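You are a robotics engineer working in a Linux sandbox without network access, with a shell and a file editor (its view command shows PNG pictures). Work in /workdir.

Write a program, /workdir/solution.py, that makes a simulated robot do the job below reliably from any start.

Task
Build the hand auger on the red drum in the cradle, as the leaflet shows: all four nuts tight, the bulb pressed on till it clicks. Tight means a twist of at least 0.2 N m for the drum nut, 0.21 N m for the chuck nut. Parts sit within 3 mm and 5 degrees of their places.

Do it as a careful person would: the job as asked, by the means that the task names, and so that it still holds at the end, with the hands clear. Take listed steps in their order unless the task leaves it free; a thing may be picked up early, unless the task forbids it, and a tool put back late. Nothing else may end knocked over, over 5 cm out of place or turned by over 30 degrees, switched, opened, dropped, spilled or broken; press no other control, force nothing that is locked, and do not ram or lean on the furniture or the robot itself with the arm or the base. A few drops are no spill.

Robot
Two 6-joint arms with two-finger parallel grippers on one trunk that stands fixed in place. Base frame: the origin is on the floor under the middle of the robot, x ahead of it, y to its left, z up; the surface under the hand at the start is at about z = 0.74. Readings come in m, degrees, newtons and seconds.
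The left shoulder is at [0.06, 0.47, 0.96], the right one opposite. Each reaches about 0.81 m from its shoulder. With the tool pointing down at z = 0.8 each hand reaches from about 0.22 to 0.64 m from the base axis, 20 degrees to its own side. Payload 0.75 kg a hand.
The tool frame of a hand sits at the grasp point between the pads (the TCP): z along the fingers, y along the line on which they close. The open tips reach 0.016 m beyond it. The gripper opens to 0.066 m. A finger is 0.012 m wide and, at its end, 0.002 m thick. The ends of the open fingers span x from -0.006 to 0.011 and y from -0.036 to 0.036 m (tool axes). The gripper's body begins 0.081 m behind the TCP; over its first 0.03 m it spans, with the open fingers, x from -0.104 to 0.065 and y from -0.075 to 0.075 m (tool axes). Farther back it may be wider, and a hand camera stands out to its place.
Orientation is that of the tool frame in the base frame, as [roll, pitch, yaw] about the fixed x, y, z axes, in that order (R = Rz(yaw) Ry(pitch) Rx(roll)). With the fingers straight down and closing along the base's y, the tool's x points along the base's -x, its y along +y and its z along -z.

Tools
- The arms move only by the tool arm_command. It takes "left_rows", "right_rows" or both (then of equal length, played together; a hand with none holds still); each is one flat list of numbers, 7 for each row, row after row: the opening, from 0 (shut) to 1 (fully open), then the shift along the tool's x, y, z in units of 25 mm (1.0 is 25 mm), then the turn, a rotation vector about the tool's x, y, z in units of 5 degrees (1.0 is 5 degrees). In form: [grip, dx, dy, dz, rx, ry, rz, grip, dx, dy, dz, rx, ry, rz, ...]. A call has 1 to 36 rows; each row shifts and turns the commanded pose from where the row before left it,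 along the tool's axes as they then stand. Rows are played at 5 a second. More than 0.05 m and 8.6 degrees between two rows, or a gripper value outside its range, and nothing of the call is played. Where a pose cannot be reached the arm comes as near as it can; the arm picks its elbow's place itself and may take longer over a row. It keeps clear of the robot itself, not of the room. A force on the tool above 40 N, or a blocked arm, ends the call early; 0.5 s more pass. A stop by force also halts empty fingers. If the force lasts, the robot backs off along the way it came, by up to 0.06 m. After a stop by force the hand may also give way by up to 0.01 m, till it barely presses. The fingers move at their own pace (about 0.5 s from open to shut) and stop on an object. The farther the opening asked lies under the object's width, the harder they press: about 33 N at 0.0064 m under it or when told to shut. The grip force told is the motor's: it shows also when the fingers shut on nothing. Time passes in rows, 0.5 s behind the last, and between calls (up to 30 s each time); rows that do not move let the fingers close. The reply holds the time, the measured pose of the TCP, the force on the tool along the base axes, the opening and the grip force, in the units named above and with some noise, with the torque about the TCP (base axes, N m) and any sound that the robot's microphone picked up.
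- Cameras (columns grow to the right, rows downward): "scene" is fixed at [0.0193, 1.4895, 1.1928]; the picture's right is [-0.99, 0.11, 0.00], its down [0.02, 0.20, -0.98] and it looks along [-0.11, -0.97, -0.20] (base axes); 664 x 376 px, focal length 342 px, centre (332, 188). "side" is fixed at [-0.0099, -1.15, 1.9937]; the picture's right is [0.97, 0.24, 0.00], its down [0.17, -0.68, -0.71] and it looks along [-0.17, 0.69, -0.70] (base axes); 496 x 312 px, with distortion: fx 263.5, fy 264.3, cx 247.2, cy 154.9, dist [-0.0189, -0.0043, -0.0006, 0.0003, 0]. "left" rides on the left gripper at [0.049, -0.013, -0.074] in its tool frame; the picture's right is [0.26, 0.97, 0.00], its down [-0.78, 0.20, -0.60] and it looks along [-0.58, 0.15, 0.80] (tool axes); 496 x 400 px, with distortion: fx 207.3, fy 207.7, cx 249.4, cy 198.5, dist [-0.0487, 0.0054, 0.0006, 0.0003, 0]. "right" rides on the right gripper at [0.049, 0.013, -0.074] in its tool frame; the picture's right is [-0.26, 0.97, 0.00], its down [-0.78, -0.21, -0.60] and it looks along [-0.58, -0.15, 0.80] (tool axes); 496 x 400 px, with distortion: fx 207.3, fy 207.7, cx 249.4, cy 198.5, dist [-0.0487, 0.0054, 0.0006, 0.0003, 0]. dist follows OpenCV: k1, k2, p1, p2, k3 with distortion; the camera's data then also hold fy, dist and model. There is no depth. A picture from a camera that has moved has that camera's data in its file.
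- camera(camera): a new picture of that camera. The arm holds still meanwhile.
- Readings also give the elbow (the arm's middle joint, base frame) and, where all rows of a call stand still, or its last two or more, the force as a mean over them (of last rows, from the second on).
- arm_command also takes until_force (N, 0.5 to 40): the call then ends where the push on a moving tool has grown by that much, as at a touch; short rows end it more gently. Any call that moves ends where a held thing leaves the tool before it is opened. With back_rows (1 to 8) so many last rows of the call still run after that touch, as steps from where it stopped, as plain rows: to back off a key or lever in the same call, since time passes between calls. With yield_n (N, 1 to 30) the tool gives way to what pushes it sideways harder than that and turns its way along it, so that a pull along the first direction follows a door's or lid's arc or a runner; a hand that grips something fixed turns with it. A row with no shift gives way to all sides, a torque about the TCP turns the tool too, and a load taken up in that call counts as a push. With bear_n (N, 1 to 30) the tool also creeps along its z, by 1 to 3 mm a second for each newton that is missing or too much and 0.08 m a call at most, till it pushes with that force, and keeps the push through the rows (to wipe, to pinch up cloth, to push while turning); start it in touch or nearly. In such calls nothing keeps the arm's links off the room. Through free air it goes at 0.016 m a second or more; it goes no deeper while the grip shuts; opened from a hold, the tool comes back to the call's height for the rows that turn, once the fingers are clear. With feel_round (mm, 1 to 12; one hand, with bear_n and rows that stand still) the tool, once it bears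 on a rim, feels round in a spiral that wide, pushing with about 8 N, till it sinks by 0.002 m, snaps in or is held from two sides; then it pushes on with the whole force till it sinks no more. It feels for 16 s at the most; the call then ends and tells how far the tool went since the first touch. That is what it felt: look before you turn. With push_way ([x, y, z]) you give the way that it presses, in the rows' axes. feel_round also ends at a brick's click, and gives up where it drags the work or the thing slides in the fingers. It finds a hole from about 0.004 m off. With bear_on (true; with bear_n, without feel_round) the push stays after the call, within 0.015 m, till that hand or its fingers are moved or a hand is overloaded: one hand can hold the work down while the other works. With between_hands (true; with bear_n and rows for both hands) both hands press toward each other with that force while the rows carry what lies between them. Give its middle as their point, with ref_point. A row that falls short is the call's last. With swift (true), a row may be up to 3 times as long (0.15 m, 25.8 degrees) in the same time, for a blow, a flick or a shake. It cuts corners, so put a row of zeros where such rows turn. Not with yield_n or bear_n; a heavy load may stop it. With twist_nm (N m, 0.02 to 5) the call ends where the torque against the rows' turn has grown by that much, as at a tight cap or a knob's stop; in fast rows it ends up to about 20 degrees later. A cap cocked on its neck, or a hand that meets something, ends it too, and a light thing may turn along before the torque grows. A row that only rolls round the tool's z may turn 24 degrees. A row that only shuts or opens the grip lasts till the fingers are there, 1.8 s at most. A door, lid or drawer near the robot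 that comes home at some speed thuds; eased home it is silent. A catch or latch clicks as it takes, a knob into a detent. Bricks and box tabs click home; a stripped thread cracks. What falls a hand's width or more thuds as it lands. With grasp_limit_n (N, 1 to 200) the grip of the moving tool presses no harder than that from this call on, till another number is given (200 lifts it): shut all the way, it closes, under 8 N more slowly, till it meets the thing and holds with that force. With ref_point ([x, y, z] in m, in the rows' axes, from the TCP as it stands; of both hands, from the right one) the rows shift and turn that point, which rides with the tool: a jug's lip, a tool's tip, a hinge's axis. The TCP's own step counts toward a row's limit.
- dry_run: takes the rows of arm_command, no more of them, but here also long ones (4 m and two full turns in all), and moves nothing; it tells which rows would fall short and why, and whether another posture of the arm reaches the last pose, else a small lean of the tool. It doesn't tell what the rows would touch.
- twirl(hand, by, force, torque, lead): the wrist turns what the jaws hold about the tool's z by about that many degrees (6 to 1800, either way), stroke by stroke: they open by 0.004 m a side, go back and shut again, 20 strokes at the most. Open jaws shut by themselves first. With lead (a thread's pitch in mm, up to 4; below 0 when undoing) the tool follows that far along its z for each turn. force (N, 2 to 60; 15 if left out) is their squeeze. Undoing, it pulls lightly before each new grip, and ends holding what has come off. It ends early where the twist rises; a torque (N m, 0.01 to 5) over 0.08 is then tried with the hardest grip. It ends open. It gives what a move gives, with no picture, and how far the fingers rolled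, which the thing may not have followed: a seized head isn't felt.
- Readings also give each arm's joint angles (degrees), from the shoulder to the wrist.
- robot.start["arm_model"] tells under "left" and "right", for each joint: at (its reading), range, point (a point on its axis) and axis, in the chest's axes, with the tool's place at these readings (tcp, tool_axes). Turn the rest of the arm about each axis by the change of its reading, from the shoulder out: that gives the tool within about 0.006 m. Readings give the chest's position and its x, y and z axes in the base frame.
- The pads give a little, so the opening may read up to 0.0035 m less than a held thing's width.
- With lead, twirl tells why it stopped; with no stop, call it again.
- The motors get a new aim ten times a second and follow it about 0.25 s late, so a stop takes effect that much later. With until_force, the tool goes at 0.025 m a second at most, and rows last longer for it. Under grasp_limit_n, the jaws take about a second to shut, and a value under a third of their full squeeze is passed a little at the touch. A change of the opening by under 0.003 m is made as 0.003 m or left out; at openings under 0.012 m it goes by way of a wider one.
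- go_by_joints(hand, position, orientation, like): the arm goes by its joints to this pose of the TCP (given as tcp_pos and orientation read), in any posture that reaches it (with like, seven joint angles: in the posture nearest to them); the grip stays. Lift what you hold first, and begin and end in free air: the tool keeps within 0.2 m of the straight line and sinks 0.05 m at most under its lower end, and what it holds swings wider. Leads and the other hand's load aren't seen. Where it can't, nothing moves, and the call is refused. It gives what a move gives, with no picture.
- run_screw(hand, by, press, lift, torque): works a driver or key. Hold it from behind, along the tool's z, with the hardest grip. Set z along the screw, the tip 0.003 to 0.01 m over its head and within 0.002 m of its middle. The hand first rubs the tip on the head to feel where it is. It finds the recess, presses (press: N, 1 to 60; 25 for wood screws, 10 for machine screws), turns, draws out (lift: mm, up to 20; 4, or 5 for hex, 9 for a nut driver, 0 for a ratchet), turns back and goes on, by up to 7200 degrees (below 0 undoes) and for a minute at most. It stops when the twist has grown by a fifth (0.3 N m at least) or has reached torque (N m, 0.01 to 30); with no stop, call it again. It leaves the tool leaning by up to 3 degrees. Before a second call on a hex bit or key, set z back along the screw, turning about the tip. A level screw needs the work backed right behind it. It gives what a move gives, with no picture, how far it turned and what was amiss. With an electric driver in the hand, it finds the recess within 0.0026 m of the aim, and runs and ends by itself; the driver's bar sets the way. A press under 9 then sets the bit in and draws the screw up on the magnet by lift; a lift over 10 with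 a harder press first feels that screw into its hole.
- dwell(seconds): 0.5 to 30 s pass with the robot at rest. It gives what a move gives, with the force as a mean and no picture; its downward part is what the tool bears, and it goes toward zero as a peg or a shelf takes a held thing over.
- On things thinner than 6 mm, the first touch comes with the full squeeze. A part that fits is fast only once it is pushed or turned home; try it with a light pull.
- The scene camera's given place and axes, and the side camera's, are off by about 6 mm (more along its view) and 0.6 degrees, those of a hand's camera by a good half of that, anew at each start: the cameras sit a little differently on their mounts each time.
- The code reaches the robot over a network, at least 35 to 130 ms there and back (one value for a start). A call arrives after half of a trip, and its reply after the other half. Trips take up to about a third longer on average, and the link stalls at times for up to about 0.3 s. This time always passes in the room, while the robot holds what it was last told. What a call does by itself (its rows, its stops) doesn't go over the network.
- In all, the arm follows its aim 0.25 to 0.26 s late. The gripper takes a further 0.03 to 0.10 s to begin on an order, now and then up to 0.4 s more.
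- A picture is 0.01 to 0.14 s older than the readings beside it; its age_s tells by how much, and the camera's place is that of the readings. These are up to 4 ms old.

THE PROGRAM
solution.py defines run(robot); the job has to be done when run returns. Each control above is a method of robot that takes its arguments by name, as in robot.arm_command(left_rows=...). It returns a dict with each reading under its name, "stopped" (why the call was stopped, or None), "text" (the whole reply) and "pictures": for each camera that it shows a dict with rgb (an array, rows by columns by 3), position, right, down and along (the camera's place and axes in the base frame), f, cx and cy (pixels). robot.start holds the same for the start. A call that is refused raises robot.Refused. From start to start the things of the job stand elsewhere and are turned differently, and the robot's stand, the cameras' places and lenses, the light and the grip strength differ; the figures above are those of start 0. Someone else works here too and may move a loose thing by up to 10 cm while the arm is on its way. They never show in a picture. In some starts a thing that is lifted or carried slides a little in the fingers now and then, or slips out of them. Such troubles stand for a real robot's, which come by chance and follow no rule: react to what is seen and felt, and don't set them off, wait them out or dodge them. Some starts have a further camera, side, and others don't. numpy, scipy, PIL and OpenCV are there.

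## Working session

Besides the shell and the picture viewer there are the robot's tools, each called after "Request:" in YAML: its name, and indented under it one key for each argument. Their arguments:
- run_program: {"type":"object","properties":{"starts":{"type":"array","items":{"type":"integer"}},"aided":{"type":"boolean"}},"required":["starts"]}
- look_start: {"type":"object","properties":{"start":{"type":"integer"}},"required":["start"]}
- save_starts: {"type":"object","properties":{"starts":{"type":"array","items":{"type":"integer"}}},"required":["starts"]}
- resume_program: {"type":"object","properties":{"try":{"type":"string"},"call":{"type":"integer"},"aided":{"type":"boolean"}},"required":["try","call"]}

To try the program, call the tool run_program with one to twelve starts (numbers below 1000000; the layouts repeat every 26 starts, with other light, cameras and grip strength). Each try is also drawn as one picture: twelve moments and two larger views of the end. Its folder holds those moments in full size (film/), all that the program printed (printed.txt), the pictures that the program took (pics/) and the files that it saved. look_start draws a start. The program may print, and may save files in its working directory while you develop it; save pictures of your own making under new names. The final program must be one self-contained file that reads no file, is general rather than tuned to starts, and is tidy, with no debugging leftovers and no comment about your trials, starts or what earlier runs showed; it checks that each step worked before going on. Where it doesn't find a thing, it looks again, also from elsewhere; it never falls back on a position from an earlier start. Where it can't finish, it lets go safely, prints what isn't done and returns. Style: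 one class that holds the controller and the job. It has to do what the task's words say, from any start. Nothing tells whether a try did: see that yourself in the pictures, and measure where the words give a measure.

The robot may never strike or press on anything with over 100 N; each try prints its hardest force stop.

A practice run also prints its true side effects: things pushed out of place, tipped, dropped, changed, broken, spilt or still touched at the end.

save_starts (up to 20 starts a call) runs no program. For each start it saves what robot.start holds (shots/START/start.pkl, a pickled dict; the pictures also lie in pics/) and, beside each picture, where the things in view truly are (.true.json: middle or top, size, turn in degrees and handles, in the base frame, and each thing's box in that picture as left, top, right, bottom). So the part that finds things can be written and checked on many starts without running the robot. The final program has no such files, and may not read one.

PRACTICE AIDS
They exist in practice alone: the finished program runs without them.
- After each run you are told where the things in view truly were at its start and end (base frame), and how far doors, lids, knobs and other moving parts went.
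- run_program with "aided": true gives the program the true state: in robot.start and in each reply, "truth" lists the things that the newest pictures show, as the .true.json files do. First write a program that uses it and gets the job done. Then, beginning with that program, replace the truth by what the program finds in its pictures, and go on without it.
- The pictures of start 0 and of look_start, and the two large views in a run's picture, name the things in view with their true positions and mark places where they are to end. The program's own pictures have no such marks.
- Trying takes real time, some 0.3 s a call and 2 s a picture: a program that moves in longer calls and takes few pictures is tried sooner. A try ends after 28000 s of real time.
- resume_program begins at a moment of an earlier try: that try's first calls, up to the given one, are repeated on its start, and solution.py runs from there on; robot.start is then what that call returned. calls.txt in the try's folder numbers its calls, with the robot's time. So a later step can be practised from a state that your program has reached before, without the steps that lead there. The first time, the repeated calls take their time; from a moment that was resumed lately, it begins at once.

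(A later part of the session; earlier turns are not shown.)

```bash
cd /workdir && ls && ls dev tmp | head -150 && cat dev/mk.sh && wc -l dev/geo.py dev/kin.py dev/hand.py dev/shapes.py dev/sight.py dev/job_*.py dev/harness.py
```

```text
dev
old
pics
runs
shots
solution.py
start0
tmp
dev:
__pycache__
base.py
dbg.py
e1.py
e10.py
e11.py
e12.py
e2.py
e3.py
e4.py
e5.py
e6.py
e7.py
e8.py
e9.py
full.py
geo.py
hand.py
harness.py
harness_old.py
job_0.py
job_1.py
job_2.py
job_3.py
job_4.py
kin.py
lib.py
mk.sh
shapefit.py
shapes.py
sight.py
t1.py

tmp:
A.npy
a.png
a.py
all.txt
b.png
crop.py
d1.py
d2.py
d3.py
d4.py
ditems.pkl
ditems2.pkl
f1.py
f2.py
f3.py
f4.py
far.py
g.py
id.py
j1.py
j2.py
jd.pkl
jq.py
k.py
lg.py
m.py
m0.png
m1.png
m2.png
mont.py
mounts.pkl
o.py
p1.py
p2.py
p3.py
plan_all.py
pnp.py
q1.py
q2.py
q3.py
r1.py
r2.py
r3.py
s1.py
sh.py
tq.py
tq2.py
tq3.py
tq4.py
v.png
v1.png
v2.png
v3.png
v4.png
v_bulb.png
v_chuck.png
v_collet.png
v_grip.png
v_nut.png
v_ring.png
vs.py
z2.py
zoom.py
#!/bin/sh
cd /workdir/dev
cat geo.py kin.py hand.py shapes.py sight.py > lib.py
cat lib.py job_*.py > full.py
if [ -n "$1" ]; then cat full.py harness.py $1 > ../solution.py; fi
  312 dev/geo.py
   74 dev/kin.py
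   85 dev/hand.py
   94 dev/shapes.py
   29 dev/sight.py
  324 dev/job_0.py
  222 dev/job_1.py
  136 dev/job_2.py
  131 dev/job_3.py
    8 dev/job_4.py
  127 dev/harness.py
 1542 total
```

```bash
cd /workdir && cat dev/geo.py dev/kin.py
```

```text
from itertools import product
from types import SimpleNamespace as Bag

import cv2
import numpy as np
from scipy.optimize import least_squares
from scipy.spatial import ConvexHull
from scipy.spatial.transform import Rotation

MM = 0.001
UP = np.array([0.0, 0.0, 1.0])


# ---------------------------------------------------------------- frames

def unit(v):
    return v / np.maximum(np.linalg.norm(v, axis=-1, keepdims=True), 1e-12)


def turn(axis, degrees):
    """Rotation matrix about the x, y or z axis."""
    c, s = np.cos(np.radians(degrees)), np.sin(np.radians(degrees))
    if axis == 'x':
        return np.array([[1, 0, 0], [0, c, -s], [0, s, c]])
    if axis == 'y':
        return np.array([[c, 0, s], [0, 1, 0], [-s, 0, c]])
    return np.array([[c, -s, 0], [s, c, 0], [0, 0, 1]])


def spin(vector):
    """Rotation matrix of a rotation vector in degrees."""
    return cv2.Rodrigues(np.radians(np.asarray(vector, float)))[0]


def spin_of(rotation):
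    return np.degrees(Rotation.from_matrix(rotation).as_rotvec())


def pose(position=(0, 0, 0), rotation=np.eye(3)):
    matrix = np.eye(4)
    matrix[:3, :3], matrix[:3, 3] = rotation, position
    return matrix


def inverse(matrix):
    return pose(-matrix[:3, :3].T @ matrix[:3, 3], matrix[:3, :3].T)


def carry(matrix, points):
    return np.asarray(points) @ matrix[:3, :3].T + matrix[:3, 3]


def nudged(matrix, change):
    """A pose shifted (m) and turned (degrees) about its own origin, along the outer axes."""
    return pose(matrix[:3, 3] + change[:3], spin(change[3:6]) @ matrix[:3, :3])


def wrap(degrees, period=360):
    return (degrees + period / 2) % period - period / 2


def heading(v):
    return np.degrees(np.arctan2(v[1], v[0]))


def polar(radius, degrees, z=0.0):
    return np.array([radius * np.cos(np.radians(degrees)), radius * np.sin(np.radians(degrees)), z])


# ---------------------------------------------------------------- solids

def lathe(outline, at=(0, 0, 0)):
    """A solid of revolution about z from a closed (radius, height) outline in mm."""
    return Bag(outline=np.array(outline, float) * MM, at=np.array(at, float) * MM)


def hull(corners):
    """A convex solid from its corners in mm."""
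    points = np.array(corners, float) * MM
    convex = ConvexHull(points)
    edges = []
    for face, (simplex, neighbours) in enumerate(zip(convex.simplices, convex.neighbors)):
        for k, other in enumerate(neighbours):
            if other > face and convex.equations[face, :3] @ convex.equations[other, :3] < 0.995:
                edges.append((*points[np.delete(simplex, k)], convex.equations[face, :3], convex.equations[other, :3]))
    return Bag(outline=None, planes=np.unique(convex.equations.round(7), axis=0), edges=np.array(edges), points=points)


def wire(*lines):
    """Bare straight edges between corners in mm, which hide nothing."""
    return Bag(outline=None, planes=None, lines=np.array(lines, float) * MM)


def placed(shape, place):
    """The solids of an upright shape, moved to a place."""
    return [hull(carry(place, solid.points) / MM) if solid.outline is None else Bag(outline=solid.outline, at=carry(place, solid.at))
            for solid in shape]


def cast(shape, origin, rays):
    """Distance along each unit ray to the first surface of a shape (a list of solids)."""
    nearest = np.full(len(rays), np.inf)
    with np.errstate(all='ignore'):
        for solid in shape:
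            if solid.outline is None and solid.planes is None:
                continue
            if solid.outline is None:
                slope = rays @ solid.planes[:, :3].T
                t = -(solid.planes[:, :3] @ origin + solid.planes[:, 3]) / slope
                enter, leave = np.where(slope < 0, t, 0).max(1), np.where(slope >= 0, t, np.inf).min(1)
                nearest = np.minimum(nearest, np.where((enter < leave) & (enter > 0), enter, np.inf))
                continue
            o = origin - solid.at
            a, b, c = (rays[:, :2] ** 2).sum(1), rays[:, :2] @ o[:2], o[:2] @ o[:2]
            for (r0, z0), (r1, z1) in zip(solid.outline, np.roll(solid.outline, -1, 0)):
                if z0 == z1:
                    t = (z0 - o[2]) / rays[:, 2]
                    square = a * t * t + 2 * b * t + c
                    hits = [(t, (square - r0 * r0) * (square - r1 * r1) <= 0)]
                elif r0 or r1:
                    k = (r1 - r0) / (z1 - z0)
                    u, v = k * rays[:, 2], r0 + k * (o[2] - z0)
                    root = np.sqrt((b - u * v) ** 2 - (a - u * u) * (c - v * v))
                    both = [(u * v - b + s * root) / (a - u * u) for s in (-1, 1)]
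                    hits = [(t, (o[2] + t * rays[:, 2] - z0) * (o[2] + t * rays[:, 2] - z1) <= 0) for t in both]
                else:
                    continue
                for t, valid in hits:
                    nearest = np.where(valid & (t > 0) & (t < nearest), t, nearest)
    return nearest


def edge_points(shape, eye, spacing):
    """Points and tangents on the creases and limbs of a shape as it is seen from the eye."""
    points, tangents = [], []

    def line(a, b):
        count = int(np.linalg.norm(np.cross(b - a, unit(a - eye))) / spacing + 0.5)
        if count:
            points.append(a + np.outer((np.arange(count) + 0.5) / count, b - a))
            tangents.append(np.tile(unit(b - a), (count, 1)))

    for solid in shape:
        if solid.outline is None and solid.planes is None:
            for a, b in solid.lines:
                line(a, b)
            continue
        if solid.outline is None:
            for a, b, one, two in solid.edges:
                facing = one @ (eye - a), two @ (eye - a)
                if max(facing) > 0 and (min(facing) < 0 or one @ two < 0.6):
                    line(a, b)
            continue
        o = eye - solid.at
        for (r0, z0), (r1, z1) in zip(solid.outline, np.roll(solid.outline, -1, 0)):
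            if r0:
                angles = np.linspace(0, 2 * np.pi, max(10, int(2 * np.pi * r0 / spacing)), endpoint=False)
                ring = np.c_[np.cos(angles), np.sin(angles), 0 * angles]
                points.append(solid.at + r0 * ring + z0 * UP)
                tangents.append(np.cross(UP, ring))
            if z1 > z0 and (r0 or r1):
                cosine = (r0 + (r1 - r0) / (z1 - z0) * (o[2] - z0)) / max(np.hypot(o[0], o[1]), 1e-9)
                for side in (-1, 1) if abs(cosine) < 1 else ():
                    angle = heading(o) + side * np.degrees(np.arccos(cosine))
                    line(solid.at + polar(r0, angle, z0), solid.at + polar(r1, angle, z1))
    return np.vstack(points), np.vstack(tangents)


# ---------------------------------------------------------------- pictures

def make_view(picture):
    """A picture with its lens and its camera's pose as read."""
    rotation = Rotation.from_matrix(np.array([picture['right'], picture['down'], picture['along']]).T).as_matrix()
    return Bag(rgb=np.asarray(picture['rgb']).astype(np.float32), pose=pose(picture['position'], rotation),
               focal=np.array([picture['f'], picture.get('fy', picture['f'])]),
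               centre=np.array([picture['cx'], picture['cy']]), dist=np.array(picture.get('dist', np.zeros(5)), float))


def distort(view, xy):
    k1, k2, p1, p2, k3 = view.dist
    x, y = xy[..., 0], xy[..., 1]
    r = np.minimum(x * x + y * y, 4)
    scale = 1 + r * (k1 + r * (k2 + r * k3))
    return np.stack([x * scale + 2 * p1 * x * y + p2 * (r + 2 * x * x), y * scale + 2 * p2 * x * y + p1 * (r + 2 * y * y)], -1)


def project(view, points):
    """Pixels of points that are given in the camera's frame."""
    return distort(view, points[..., :2] / np.maximum(points[..., 2:], 1e-4)) * view.focal + view.centre - 0.5


def rays_of(view, pixels):
    wanted = (np.asarray(pixels, float) + 0.5 - view.centre) / view.focal
    xy = wanted
    for _ in range(6):
        xy = xy + wanted - distort(view, xy)
    return unit(np.concatenate([xy, np.ones_like(xy[..., :1])], -1))


def sample(image, pixels):
    flat = np.asarray(pixels, np.float32).reshape(len(pixels), -1, 2)
    values = cv2.remap(image, flat, None, cv2.INTER_LINEAR, borderMode=cv2.BORDER_REPLICATE)
    return values.reshape(pixels.shape[:-1] + image.shape[2:])


def depth_of(things, rays):
    """Distance to the nearest of some (shape, pose in the camera's frame) along each ray."""
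    depth = np.full(len(rays), np.inf)
    for shape, place in things:
        depth = np.minimum(depth, cast(shape, inverse(place)[:3, 3], rays @ place[:3, :3]))
    return depth


def contour(view, shape, place, screens=(), step=2.5):
    """The visible edges of a shape at a pose in the camera's frame; screens may hide some of them."""
    eye = inverse(place)[:3, 3]
    local, tangents = edge_points(shape, eye, step * np.linalg.norm(eye) / view.focal[0])
    points = carry(place, local)
    pixels = project(view, points)
    along = project(view, carry(place, local + 1e-4 * tangents)) - pixels
    normals = unit(along[:, ::-1] * [1, -1])
    reach = np.linalg.norm(points, axis=1)
    keep = (points[:, 2] > 0.01) & (pixels > 4).all(1) & (pixels < np.array(view.rgb.shape[1::-1]) - 5).all(1)
    index = np.flatnonzero(keep)
    local, pixels, normals, reach = local[keep], pixels[keep], normals[keep], reach[keep]
    offsets = np.array([-0.1, 0.1, -1.5, 1.5])
    rays = rays_of(view, pixels + offsets[:, None, None] * normals).reshape(-1, 3)
    own = depth_of([(shape, place)], rays).reshape(4, -1) - reach
    other = depth_of(screens, rays).reshape(4, -1) - reach
    slack = 0.004 * reach + 0.3 * MM
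    keep = (own[:2].max(0) > -slack) & (other.min(0) > -3 * MM)
    side = np.isinf(own[1]).astype(int) - np.isinf(own[0])
    inner = (side == 0) & np.isfinite(own).any(0)
    keep &= ~inner | np.isfinite(own).all(0)
    normals = normals * np.where(side < 0, -1, 1)[:, None]
    return Bag(local=local[keep], pixels=pixels[keep], normals=normals[keep], outer=~inner[keep], index=index[keep])


def edge_strength(view, pixels, normals, reach):
    """Colour slope across each edge point, every half pixel within reach of it."""
    steps = np.arange(-reach - 1, reach + 1.01, 0.5)
    line = pixels[:, None] + steps[:, None] * normals[:, None]
    aside = normals[:, None, ::-1] * [1, -1]
    colours = sum(sample(view.rgb, line + k * aside) for k in (-0.9, 0, 0.9)) / 3
    slope = (colours[:, 4:] + colours[:, 3:-1] - colours[:, 1:-3] - colours[:, :-4]) / 3
    return steps[2:-2], np.linalg.norm(slope, axis=2)


def match_edges(view, edges, reach):
    """For each edge point the offset to the picture's likeliest edge, and how much to trust it."""
    steps, strength = edge_strength(view, edges.pixels, edges.normals, np.ceil(reach) + 1)
    left, middle, right = strength[:, :-2], strength[:, 1:-1], strength[:, 2:]
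    score = ((middle >= left) & (middle > right)) * middle / (middle + 25) * np.exp(-(steps[1:-1] / reach) ** 2)
    rows, best = np.arange(len(score)), score.argmax(1)
    a, b, c = left[rows, best], middle[rows, best], right[rows, best]
    offset = steps[1:-1][best] + 0.25 * (a - c) / np.minimum(a - 2 * b + c, -1e-6)
    trust = (score[rows, best] > 0) * np.clip((b - 4) / 12, 0, 1)
    return np.where(trust > 0, offset, 0), trust


def fit(layout, spread, reaches=(5, 3, 2, 1.5, 1.5), start=None):
    """Fits parameters so that modelled edges meet those in the pictures.

    layout(x) lists (view, shape, pose in the camera's frame, screens); spread is each parameter's prior deviation from zero.
    """
    spread = np.array(spread, float)
    x = np.zeros(len(spread)) if start is None else np.array(start, float)
    result = Bag(x=x, score=0.0, scores=[], count=0, error=spread, covariance=np.diag(spread ** 2))
    for reach in reaches:
        items = layout(x)
        varied = [layout(x + 0.01 * spread * e) for e in np.eye(len(x))]
        slopes, offsets, weights, scores = [], [], [], []
        for k, (view, shape, place, screens) in enumerate(items):
            edges = contour(view, shape, place, screens)
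            if len(edges.local) < 3:
                scores.append(0.0)
                continue
            offset, trust = match_edges(view, edges, reach)
            moved = np.array([project(view, carry(other[k][2], edges.local)) for other in varied])
            slopes.append(((moved - edges.pixels) * edges.normals).sum(2).T / 0.01)
            offsets.append(offset)
            weights.append(trust * np.where(edges.outer, 1.0, 0.4))
            scores.append(np.average(trust * (abs(offset) < 1), weights=np.where(edges.outer, 1.0, 0.2)))
        if not slopes:
            return result
        slope, offset, weight = np.vstack(slopes), np.concatenate(offsets), np.concatenate(weights)
        step = np.zeros(len(x))
        for scale in np.array([1, 0.6, 0.4, 0.3, 0.3]) * reach:
            w = weight / (1 + ((offset - slope @ step) / scale) ** 2) ** 2
            normal = slope.T @ (slope * w[:, None]) + np.eye(len(x))
            step = np.linalg.solve(normal, slope.T @ (w * offset) - x / spread)
        x = x + step * spread
        covariance = np.linalg.inv(normal) * np.outer(spread, spread)
        result = Bag(x=x, score=float(np.mean(scores)), scores=scores, count=len(offset), error=np.sqrt(np.diag(covariance)),
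                     covariance=covariance, rms=np.sqrt(np.average((offset - slope @ step) ** 2, weights=w + 1e-9)))
    return result


def best_shift(view, edges, reach):
    """The shift in the picture, within reach, that lays the edge points best on edges."""
    smooth = cv2.GaussianBlur(view.rgb, (0, 0), 1.0)
    dx, dy = cv2.Sobel(smooth, -1, 1, 0) / 8, cv2.Sobel(smooth, -1, 0, 1) / 8
    pad = reach + 1
    dx, dy = (cv2.copyMakeBorder(d, pad, pad, pad, pad, cv2.BORDER_CONSTANT) for d in (dx, dy))
    total = np.zeros((2 * reach + 1,) * 2)
    for (u, v), (nx, ny), outer in zip(edges.pixels.round().astype(int) + 1, edges.normals, edges.outer):
        window = slice(v, v + 2 * reach + 1), slice(u, u + 2 * reach + 1)
        across = np.linalg.norm(dx[window] * nx + dy[window] * ny, axis=2)
        along = np.linalg.norm(dx[window] * ny - dy[window] * nx, axis=2)
        total += (1.0 if outer else 0.4) * np.maximum(across - along, 0) / (across + 8)
    v, u = np.unravel_index(total.argmax(), total.shape)
    return np.array([u, v]) - reach, total.max() / max(np.where(edges.outer, 1.0, 0.4).sum(), 1)


# ---------------------------------------------------------------- the arms

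UPPER_ARM, FOREARM, HAND = np.array([0.0595, 0.0, 0.3]), 0.3, 0.1997
LOWEST = np.array([-170, -100, 16, -170, 8, -172.0])
HIGHEST = np.array([170, 68, 150, 170, 123, 172.0])
STIFFNESS = np.array([1.9, 1.9, 3.3, 0.7, 1.1, 0.4])
FRICTION = np.array([0.28, 2.2, 1.6, 0.1, 0.24, 0.05])
IDLE_TORQUE = np.array([0, -0.6, -0.1, 0, 0, 0])
SAG = np.array([0, 2.3, 0.7, 1.0, -1.0, 0])
ONSET = np.array([0.05, 0.03, 0.2, 0.3, 0.3, 0.3])
DOWN = np.diag([-1.0, 1.0, -1.0])
OPENING = 0.066


def chain(arm, q):
    """The elbow, the wrist, the six joint axes and the tool's pose at some joint angles."""
    waist = turn('z', q[0])
    elbow = arm.shoulder + waist @ turn('y', q[1]) @ UPPER_ARM
    forearm = waist @ turn('y', q[1] + q[2]) @ turn('z', q[3])
    wrist = elbow + FOREARM * forearm[:, 2]
    tool = forearm @ turn('y', q[4]) @ turn('z', q[5])
    axes = np.array([UP, waist[:, 1], waist[:, 1], forearm[:, 2], forearm[:, 1], tool[:, 2]])
    return elbow, wrist, axes, pose(wrist + HAND * tool[:, 2], tool)


def forward(arm, q):
    return chain(arm, q)[3]


def jacobian(arm, q, point=(0, 0, 0)):
    """Shift (m) of a point of the tool and turn (degrees) of the tool for a degree of each joint."""
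    elbow, wrist, axes, tool = chain(arm, q)
    levers = carry(tool, point) - np.array([arm.shoulder, arm.shoulder, elbow, wrist, wrist, wrist])
    return np.vstack([np.radians(np.cross(axes, levers)).T, axes.T])


def backward(arm, tool):
    """Joint angles for a tool pose, or None where the arm is too short."""
    wrist = tool[:3, 3] - HAND * tool[:3, 2] - arm.shoulder
    upper, kink = np.linalg.norm(UPPER_ARM), np.arctan2(UPPER_ARM[0], UPPER_ARM[2])
    cosine = (wrist @ wrist - upper ** 2 - FOREARM ** 2) / (2 * upper * FOREARM)
    if abs(cosine) > 1:
        return None
    bend = np.arccos(cosine)
    lean = np.arctan2(np.hypot(wrist[0], wrist[1]), wrist[2]) - np.arctan2(FOREARM * np.sin(bend), upper + FOREARM * cosine)
    waist, shoulder, elbow = heading(wrist), np.degrees(lean - kink), np.degrees(bend + kink)
    rest = (turn('z', waist) @ turn('y', shoulder + elbow)).T @ tool[:3, :3]
    return np.array([waist, shoulder, elbow, heading(rest[:2, 2]), np.degrees(np.arccos(np.clip(rest[2, 2], -1, 1))),
                     heading([-rest[2, 0], rest[2, 1]])])


def strain(q):
    """How badly an arm does fine work at some joint angles: stretched, with a straight wrist or near a joint's end."""
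    if q is None:
        return np.inf
    return max(0, 45 - q[2]) / 15 + max(0, 30 - q[4]) / 10 + abs(q[3]) / 120 + np.maximum(abs(q) - HIGHEST + 12, 0)[3:].sum() / 6


def attitude(azimuth, tilt, roll=0.0):
    """A tool that points down, leant by tilt so that its fingers point toward the azimuth, then rolled."""
    return turn('z', azimuth) @ turn('y', -tilt) @ DOWN @ turn('z', roll)


def between(a, b, share):
    change = spin_of(b[:3, :3] @ a[:3, :3].T)
    return nudged(a, share * np.r_[b[:3, 3] - a[:3, 3], change])


def apart(a, b):
    """Distance (m) and angle (degrees) between two poses."""
    cosine = (np.trace(a[:3, :3].T @ b[:3, :3]) - 1) / 2
    return np.linalg.norm(a[:3, 3] - b[:3, 3]), np.degrees(np.arccos(np.clip(cosine, -1, 1)))
```

```bash
cd /workdir && cat dev/hand.py dev/shapes.py dev/sight.py
```

```text
# ---------------------------------------------------------------- the gripper

FINGERS = [[hull([(x, side * y, z) for x, y, z in [(-3.1, 0, 16), (6.65, 0, 16), (-3.1, 1.9, 16), (6.65, 1.9, 16),
                                                    (-27, 6.6, -50), (22, 6.6, -50), (-27, 31, -50), (20, 31, -50)]]),
            hull([(x, side * y, z) for x, z in [(12, -24), (27, -33), (32, -42), (30, -51), (24, -75), (-22, -75), (-27, -50)]
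                  for y in (1.6 - z / 10, 34)])] for side in (1, -1)]
FINGER_EDGES = [[wire([(-3.75, side * 0.13, 14.2), (-19, side * 4.4, -28)], [(-0.7, 0, 16), (4.2, 0, 16)],
                      [(7.2, side * 3.2, 13.1), (11.7, side * 13.1, -9.2)])] for side in (1, -1)]


def box_points(x, y, z, spacing):
    """Points (m) on the faces of a box whose spans are given in mm."""
    lines = [np.linspace(low, high, int(np.ceil(abs(high - low) / spacing)) + 1) for low, high in (x, y, z)]
    points = np.stack(np.meshgrid(*lines), -1).reshape(-1, 3)
    return points[((points == points.min(0)) | (points == points.max(0))).any(1)] * MM


def finger_points():
    depths = [-75, -50, -33, -20, 16]
    bounds = [(-22, -27, -21, -16.1, -3.1), (24, 32, 27, 13.9, 6.7), (9, 6.6, 4.9, 3.6, 0), (34, 34, 25, 17.9, 1.9)]
    slices = []
    for z in (16, 12, 8, 3, -2, -8, -14, -20, -27, -34, -42, -50, -62, -75):
        x0, x1, y0, y1 = (np.interp(z, depths, bound) for bound in bounds)
        slices.append(box_points((x0, x1), (y0, y1), (z, z), 6 if z > -25 else 11))
    return np.vstack(slices)


FINGER_POINTS = finger_points()
BODY_POINTS = np.vstack([box_points(*spans, 12) for spans in [
    ((-15, 33), (-75, 75), (-105, -75)), ((-40, 25), (-25, 25), (-225, -105)),
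    ((-110, -40), (-21, 21), (-140, -85)), ((42, 66), (-24, 24), (-92, -69))]])

FOREARM_POINTS = box_points((-32, 32), (-32, 32), (-290, 25), 32)
HAND_BALLS = np.array([(0, 0, 0, 35), (0, 0, -45, 60), (0, 0, -90, 80), (-80, 0, -110, 45), (0, 0, -150, 50), (0, 0, -210, 50)]) * MM
PAD, NIP, TIP = np.array([[1, 0, 7], [3, 0, 12.5], [6.65, 0, 16]]) * MM
FLANK = np.array([0.4, 11.6, -6]) * MM


def hand_points(opening):
    finger = FINGER_POINTS + [0, opening / 2, 0]
    return np.vstack([finger, finger * [1, -1, 1], BODY_POINTS])


def finger_places(mount, opening):
    """The poses of the two fingers in the hand camera's frame."""
    return [inverse(mount) @ pose([0, side * opening / 2, 0]) for side in (1, -1)]


def fit_mount(views, mount):
    """The hand camera's true pose on the tool, from pictures of the fingers at several openings, the widest first."""
    def moved(x):
        return nudged(mount, np.r_[x[:3] * MM, x[3:]])

    def layout(x):
        return [(view, shape, place, ()) for view in views
                for shape, place in zip(FINGER_EDGES, finger_places(moved(x), view.opening))]

    wide, narrow = (cv2.GaussianBlur(view.rgb, (0, 0), 1) + 1 for view in views[:2])
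    gain = np.median((narrow / wide).reshape(-1, 3), axis=0)
    change = np.minimum(4 * np.linalg.norm(narrow / gain - wide, axis=2), 100).astype(np.float32)
    tip, seen = np.array([0.002, 0, 0.016]), []
    for view, shape, place, _ in layout(np.zeros(6))[2:4]:
        shift = best_shift(Bag(rgb=cv2.merge([change] * 3)), contour(view, shape, place), 16)[0]
        seen.append(project(view, carry(place, tip)) + shift)
    spread = np.array([3, 3, 3, 0.2, 0.2, 0.2])
    rough = least_squares(lambda x: np.r_[(np.array([project(view, carry(place, tip)) for view, _, place, _ in layout(x)[2:4]])
                                           - seen).ravel(), x / spread], np.zeros(6)).x
    found = fit(layout, 2 * spread, (3, 2, 1.5, 1.2), rough)
    return moved(found.x), found.score


def hand_at(place, point, azimuth, tilt):
    """The tool's pose that has a point of the tool at a place."""
    rotation = attitude(azimuth, tilt)
    return pose(place - rotation @ point, rotation)


def flank_at(place, facing, lean, side):
    """The tool's pose that has a finger's outer flank upright at a place, seen from an azimuth, and leant along it."""
    normal, along = unit(np.array([0, side, 0.441])), unit(np.array([0, -0.441 * side, 1]))
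    inward, down = -polar(1, facing), turn('z', facing) @ turn('x', -lean) @ -UP
    rotation = np.c_[inward, down, np.cross(inward, down)] @ np.c_[normal, along, np.cross(normal, along)].T
    return pose(place - rotation @ (FLANK * [1, side, 1]), rotation)


# ---------------------------------------------------------------- the parts (mm, from the middle of each one's foot)

TABLE, RIM, STUD_CIRCLE, HOVER = 0.740, 0.803, 82.0, 0.04
NUT_SEAT, STUD_TOP, COLLAR, SHOULDER, NECK_TOP, CABLE_TOP = 0.0043, 0.0193, 0.0547, 0.1105, 0.1259, 0.177
LUGS = (0, 120, 240)


def lug(azimuth, low, high):
    outline = [(65.6, 11.7), (65.6, -11.7)] + [polar(9.7, angle)[:2] + [STUD_CIRCLE, 0] for angle in (-90, -45, 0, 45, 90)]
    return hull([turn('z', azimuth) @ [x, y, z] for x, y in outline for z in (low, high)])


def kind(name, shape, posts, width=0.0, hold=0.0, pad=PAD, tilt=35, period=0, weight=0.0):
    """A kind of part.

    Posts are upright cylinders (x, y, radius, foot, top) that hold it, for keeping clear. It is gripped across its width with a
    point of the pads at the height hold, best with the hand at that tilt. It looks the same after a turn by its period.
    """
    return Bag(name=name, shape=shape, posts=np.array(posts, float) * MM, width=width * MM, hold=hold * MM, pad=pad, tilt=tilt,
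               period=period, weight=weight)


def around(radius, low, high):
    return [(*polar(STUD_CIRCLE, azimuth)[:2], radius, low, high) for azimuth in LUGS]


DRUM = kind('drum',
            [lathe([(0, -18.5), (66.9, -18.5), (66.9, 0), (64.7, 0), (64.7, -16.5), (0, -16.5)])]
            + [lug(azimuth, -5.5, 0) for azimuth in LUGS]
            + [lathe([(0, 0), (2.65, 0), (2.65, 18.6), (1.95, 19.3), (0, 19.3)], polar(STUD_CIRCLE, azimuth)) for azimuth in LUGS],
            [(0, 0, 67, -63, 0), (0, 0, 85, -63, -20), (0, 70, 45, -63, -50), (0, -70, 45, -63, -50)]
            + around(11, -6, 0) + around(3, 0, 19.5), period=120)
COIL = kind('coil',
            [lathe([(38.6, 0), (59.4, 0), (61.2, 1.7), (61.2, 28.6), (59.4, 30.3), (38.6, 30.3)]),
             lathe([(0, 58), (2.6, 58), (2.6, 196), (0, 196)])],
            [(0, 0, 64, 0, 31), (0, 0, 40, 30, 42), (0, 0, 20, 30, 54), (0, 0, 3.2, 0, 196)],
            5.2, 175, tilt=25, weight=5.2)
CABLE = COIL.shape[1:]
COVER = kind('cover',
             [lathe([(0, 0), (67, 0), (67, 15.3), (18.5, 50.3), (18.5, 54.7), (12.1, 54.7), (12.1, 110.5), (9.6, 110.5),
                     (9.6, 125.9), (4, 125.9), (4, 90), (0, 90)])]
             + [lug(azimuth, 0, 4.3) for azimuth in LUGS]
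             + [lathe([(0, 4.3), (3.4, 4.3), (3.4, 4.31), (0, 4.31)], polar(STUD_CIRCLE, azimuth)) for azimuth in LUGS],
             [(0, 0, radius, 0, 15.3 + 0.72 * (68.5 - radius)) for radius in (67, 64, 61, 57, 53, 48, 43, 37, 31, 24)]
             + [(0, 0, 18.5, 0, 55), (0, 0, 12.1, 0, 111), (0, 0, 9.6, 0, 126)] + around(10, 0, 4.5),
             24.2, 97, tilt=45, period=120, weight=1.0)
RING = kind('ring', [lathe([(12.7, 0), (21, 0), (21, 8.3), (12.7, 8.3)])], [(0, 0, 21, 0, 8.5)], 42, 6.5, NIP, 45)
GRIP = kind('grip',
            [lathe([(12.9, 0), (19.1, 0), (19.1, 45), (12.9, 45)]),
             hull([(x, side * y, z) for x, low, high in ((16.5, 11.6, 42.4), (114.5, 0, 25.7)) for side in (1, -1)
                   for y, z in ((11.3, low + 1.5), (11.3, high - 1.5), (9.8, low), (9.8, high))])],
            [(0, 0, 19.3, 0, 45.5)] + [(x, 0, 13, 13 - 0.13 * x, 46 - 0.16 * x) for x in range(26, 110, 10)],
            38.2, 28, tilt=42, period=360, weight=0.8)
COLLET = kind('collet', [lathe([(3.2, 0), (7.9, 0), (7.9, 9.3), (6.4, 14), (3.2, 14)])], [(0, 0, 8, 0, 14)], 15.8, 7, NIP, 40)
NUT = kind('nut', [lathe([(3.2, 0), (6.4, 0), (6.4, 5.7), (11.6, 5.7), (12.45, 6.5), (12.45, 14.1), (11.6, 15), (3.2, 15)])],
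           [(0, 0, 12.5, 5.7, 15), (0, 0, 6.5, 0, 6)], 24.9, 13, NIP)
CHUCK = kind('chuck', [lathe([(3.8, 0), (15.1, 0), (16, 0.9), (16, 28.8), (8.9, 35.9), (3.8, 35.9)])],
             [(0, 0, 16, 0, 31), (0, 0, 12, 0, 36)], 32, 19, tilt=40)
BULB = kind('bulb', [lathe([(0, 0), (6.7, 0), (6.7, 12.7), (5.3, 12.7), (9, 22), (11.5, 30), (10.4, 38), (5.4, 45.1), (0, 45.1)])],
            [(0, 0, 7, 0, 20), (0, 0, 12, 20, 47)], 23, 30, tilt=40)

TILTS, AZIMUTHS = np.arange(-50, 101, 5), np.arange(0, 360, 5)
ATTITUDES = np.array([[attitude(azimuth, tilt) for azimuth in AZIMUTHS] for tilt in TILTS])


def upright(place):
    return place[2, 2] > 0.95


def post_points(posts):
    return np.array([[x, y, 0] + polar(radius, angle, z) for x, y, radius, foot, top in posts for angle in range(0, 360, 20)
                     for z in np.linspace(foot, top, 2 + int((top - foot) / 0.02))])


def posts_of(kind, place):
    """The posts that hold a part at a place."""
    if upright(place):
        middles = carry(place, kind.posts[:, :3] * [1, 1, 0])
        return np.c_[middles[:, :2], kind.posts[:, 2], kind.posts[:, 3:] + place[2, 3]]
    points = carry(place, post_points(kind.posts))
    middle = points[:, :2].mean(0)
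    return np.array([[*middle, np.linalg.norm(points[:, :2] - middle, axis=1).max(), TABLE, points[:, 2].max()]])


def room_among(points, posts, most=0.03):
    """How far some points are from some posts, up to a distance that no longer matters."""
    low, high = points.min(0) - most, points.max(0) + most
    near = ((posts[:, :2] + posts[:, 2:3] > low[:2]) & (posts[:, :2] - posts[:, 2:3] < high[:2])).all(1)
    posts = posts[near & (posts[:, 4] > low[2])]
    points = points[points[:, 2] < posts[:, 4].max(initial=0) + most, None]
    radial = np.hypot(points[..., 0] - posts[:, 0], points[..., 1] - posts[:, 1]) - posts[:, 2]
    return np.maximum(radial, np.maximum(points[..., 2] - posts[:, 4], posts[:, 3] - points[..., 2])).min(initial=most)


def aimed(view, place, shift):
    """A pose swung about the camera so that it moves by some pixels in the picture."""
    middle = place[:3, 3]
    axis = np.cross(unit(middle), rays_of(view, project(view, middle) + shift))
    return pose(rotation=spin(np.degrees(axis))) @ place


def edge_score(view, edges):
    if edges.outer.sum() < 8:
        return 0.0
    offset, trust = match_edges(view, edges, 2)
    return (trust * (abs(offset) < 1.5))[edges.outer].mean()


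def sight(view, shape, place, reach, yaws=(0,)):
    """A large thing's pose in the camera's frame, from a guess that may be off by reach pixels and by one of some yaws."""
    edges = contour(view, shape, place, view.screens, 5)
    if len(edges.local) < 20:
        return None
    place = aimed(view, place, best_shift(view, edges, reach)[0])
    spread = [0.01, 0.01, 0.015, 4, 4, 4]
    for reaches in ((6, 4), (4, 3, 2, 1.5, 1.5)):
        turned = [place @ pose(rotation=turn('z', yaw)) for yaw in yaws]
        place = max(turned, key=lambda guess: edge_score(view, contour(view, shape, guess, view.screens, 4)))
        found = fit(lambda x: [(view, shape, nudged(place, x), view.screens)], spread, reaches)
        found.place = place = nudged(place, found.x)
    return found
```

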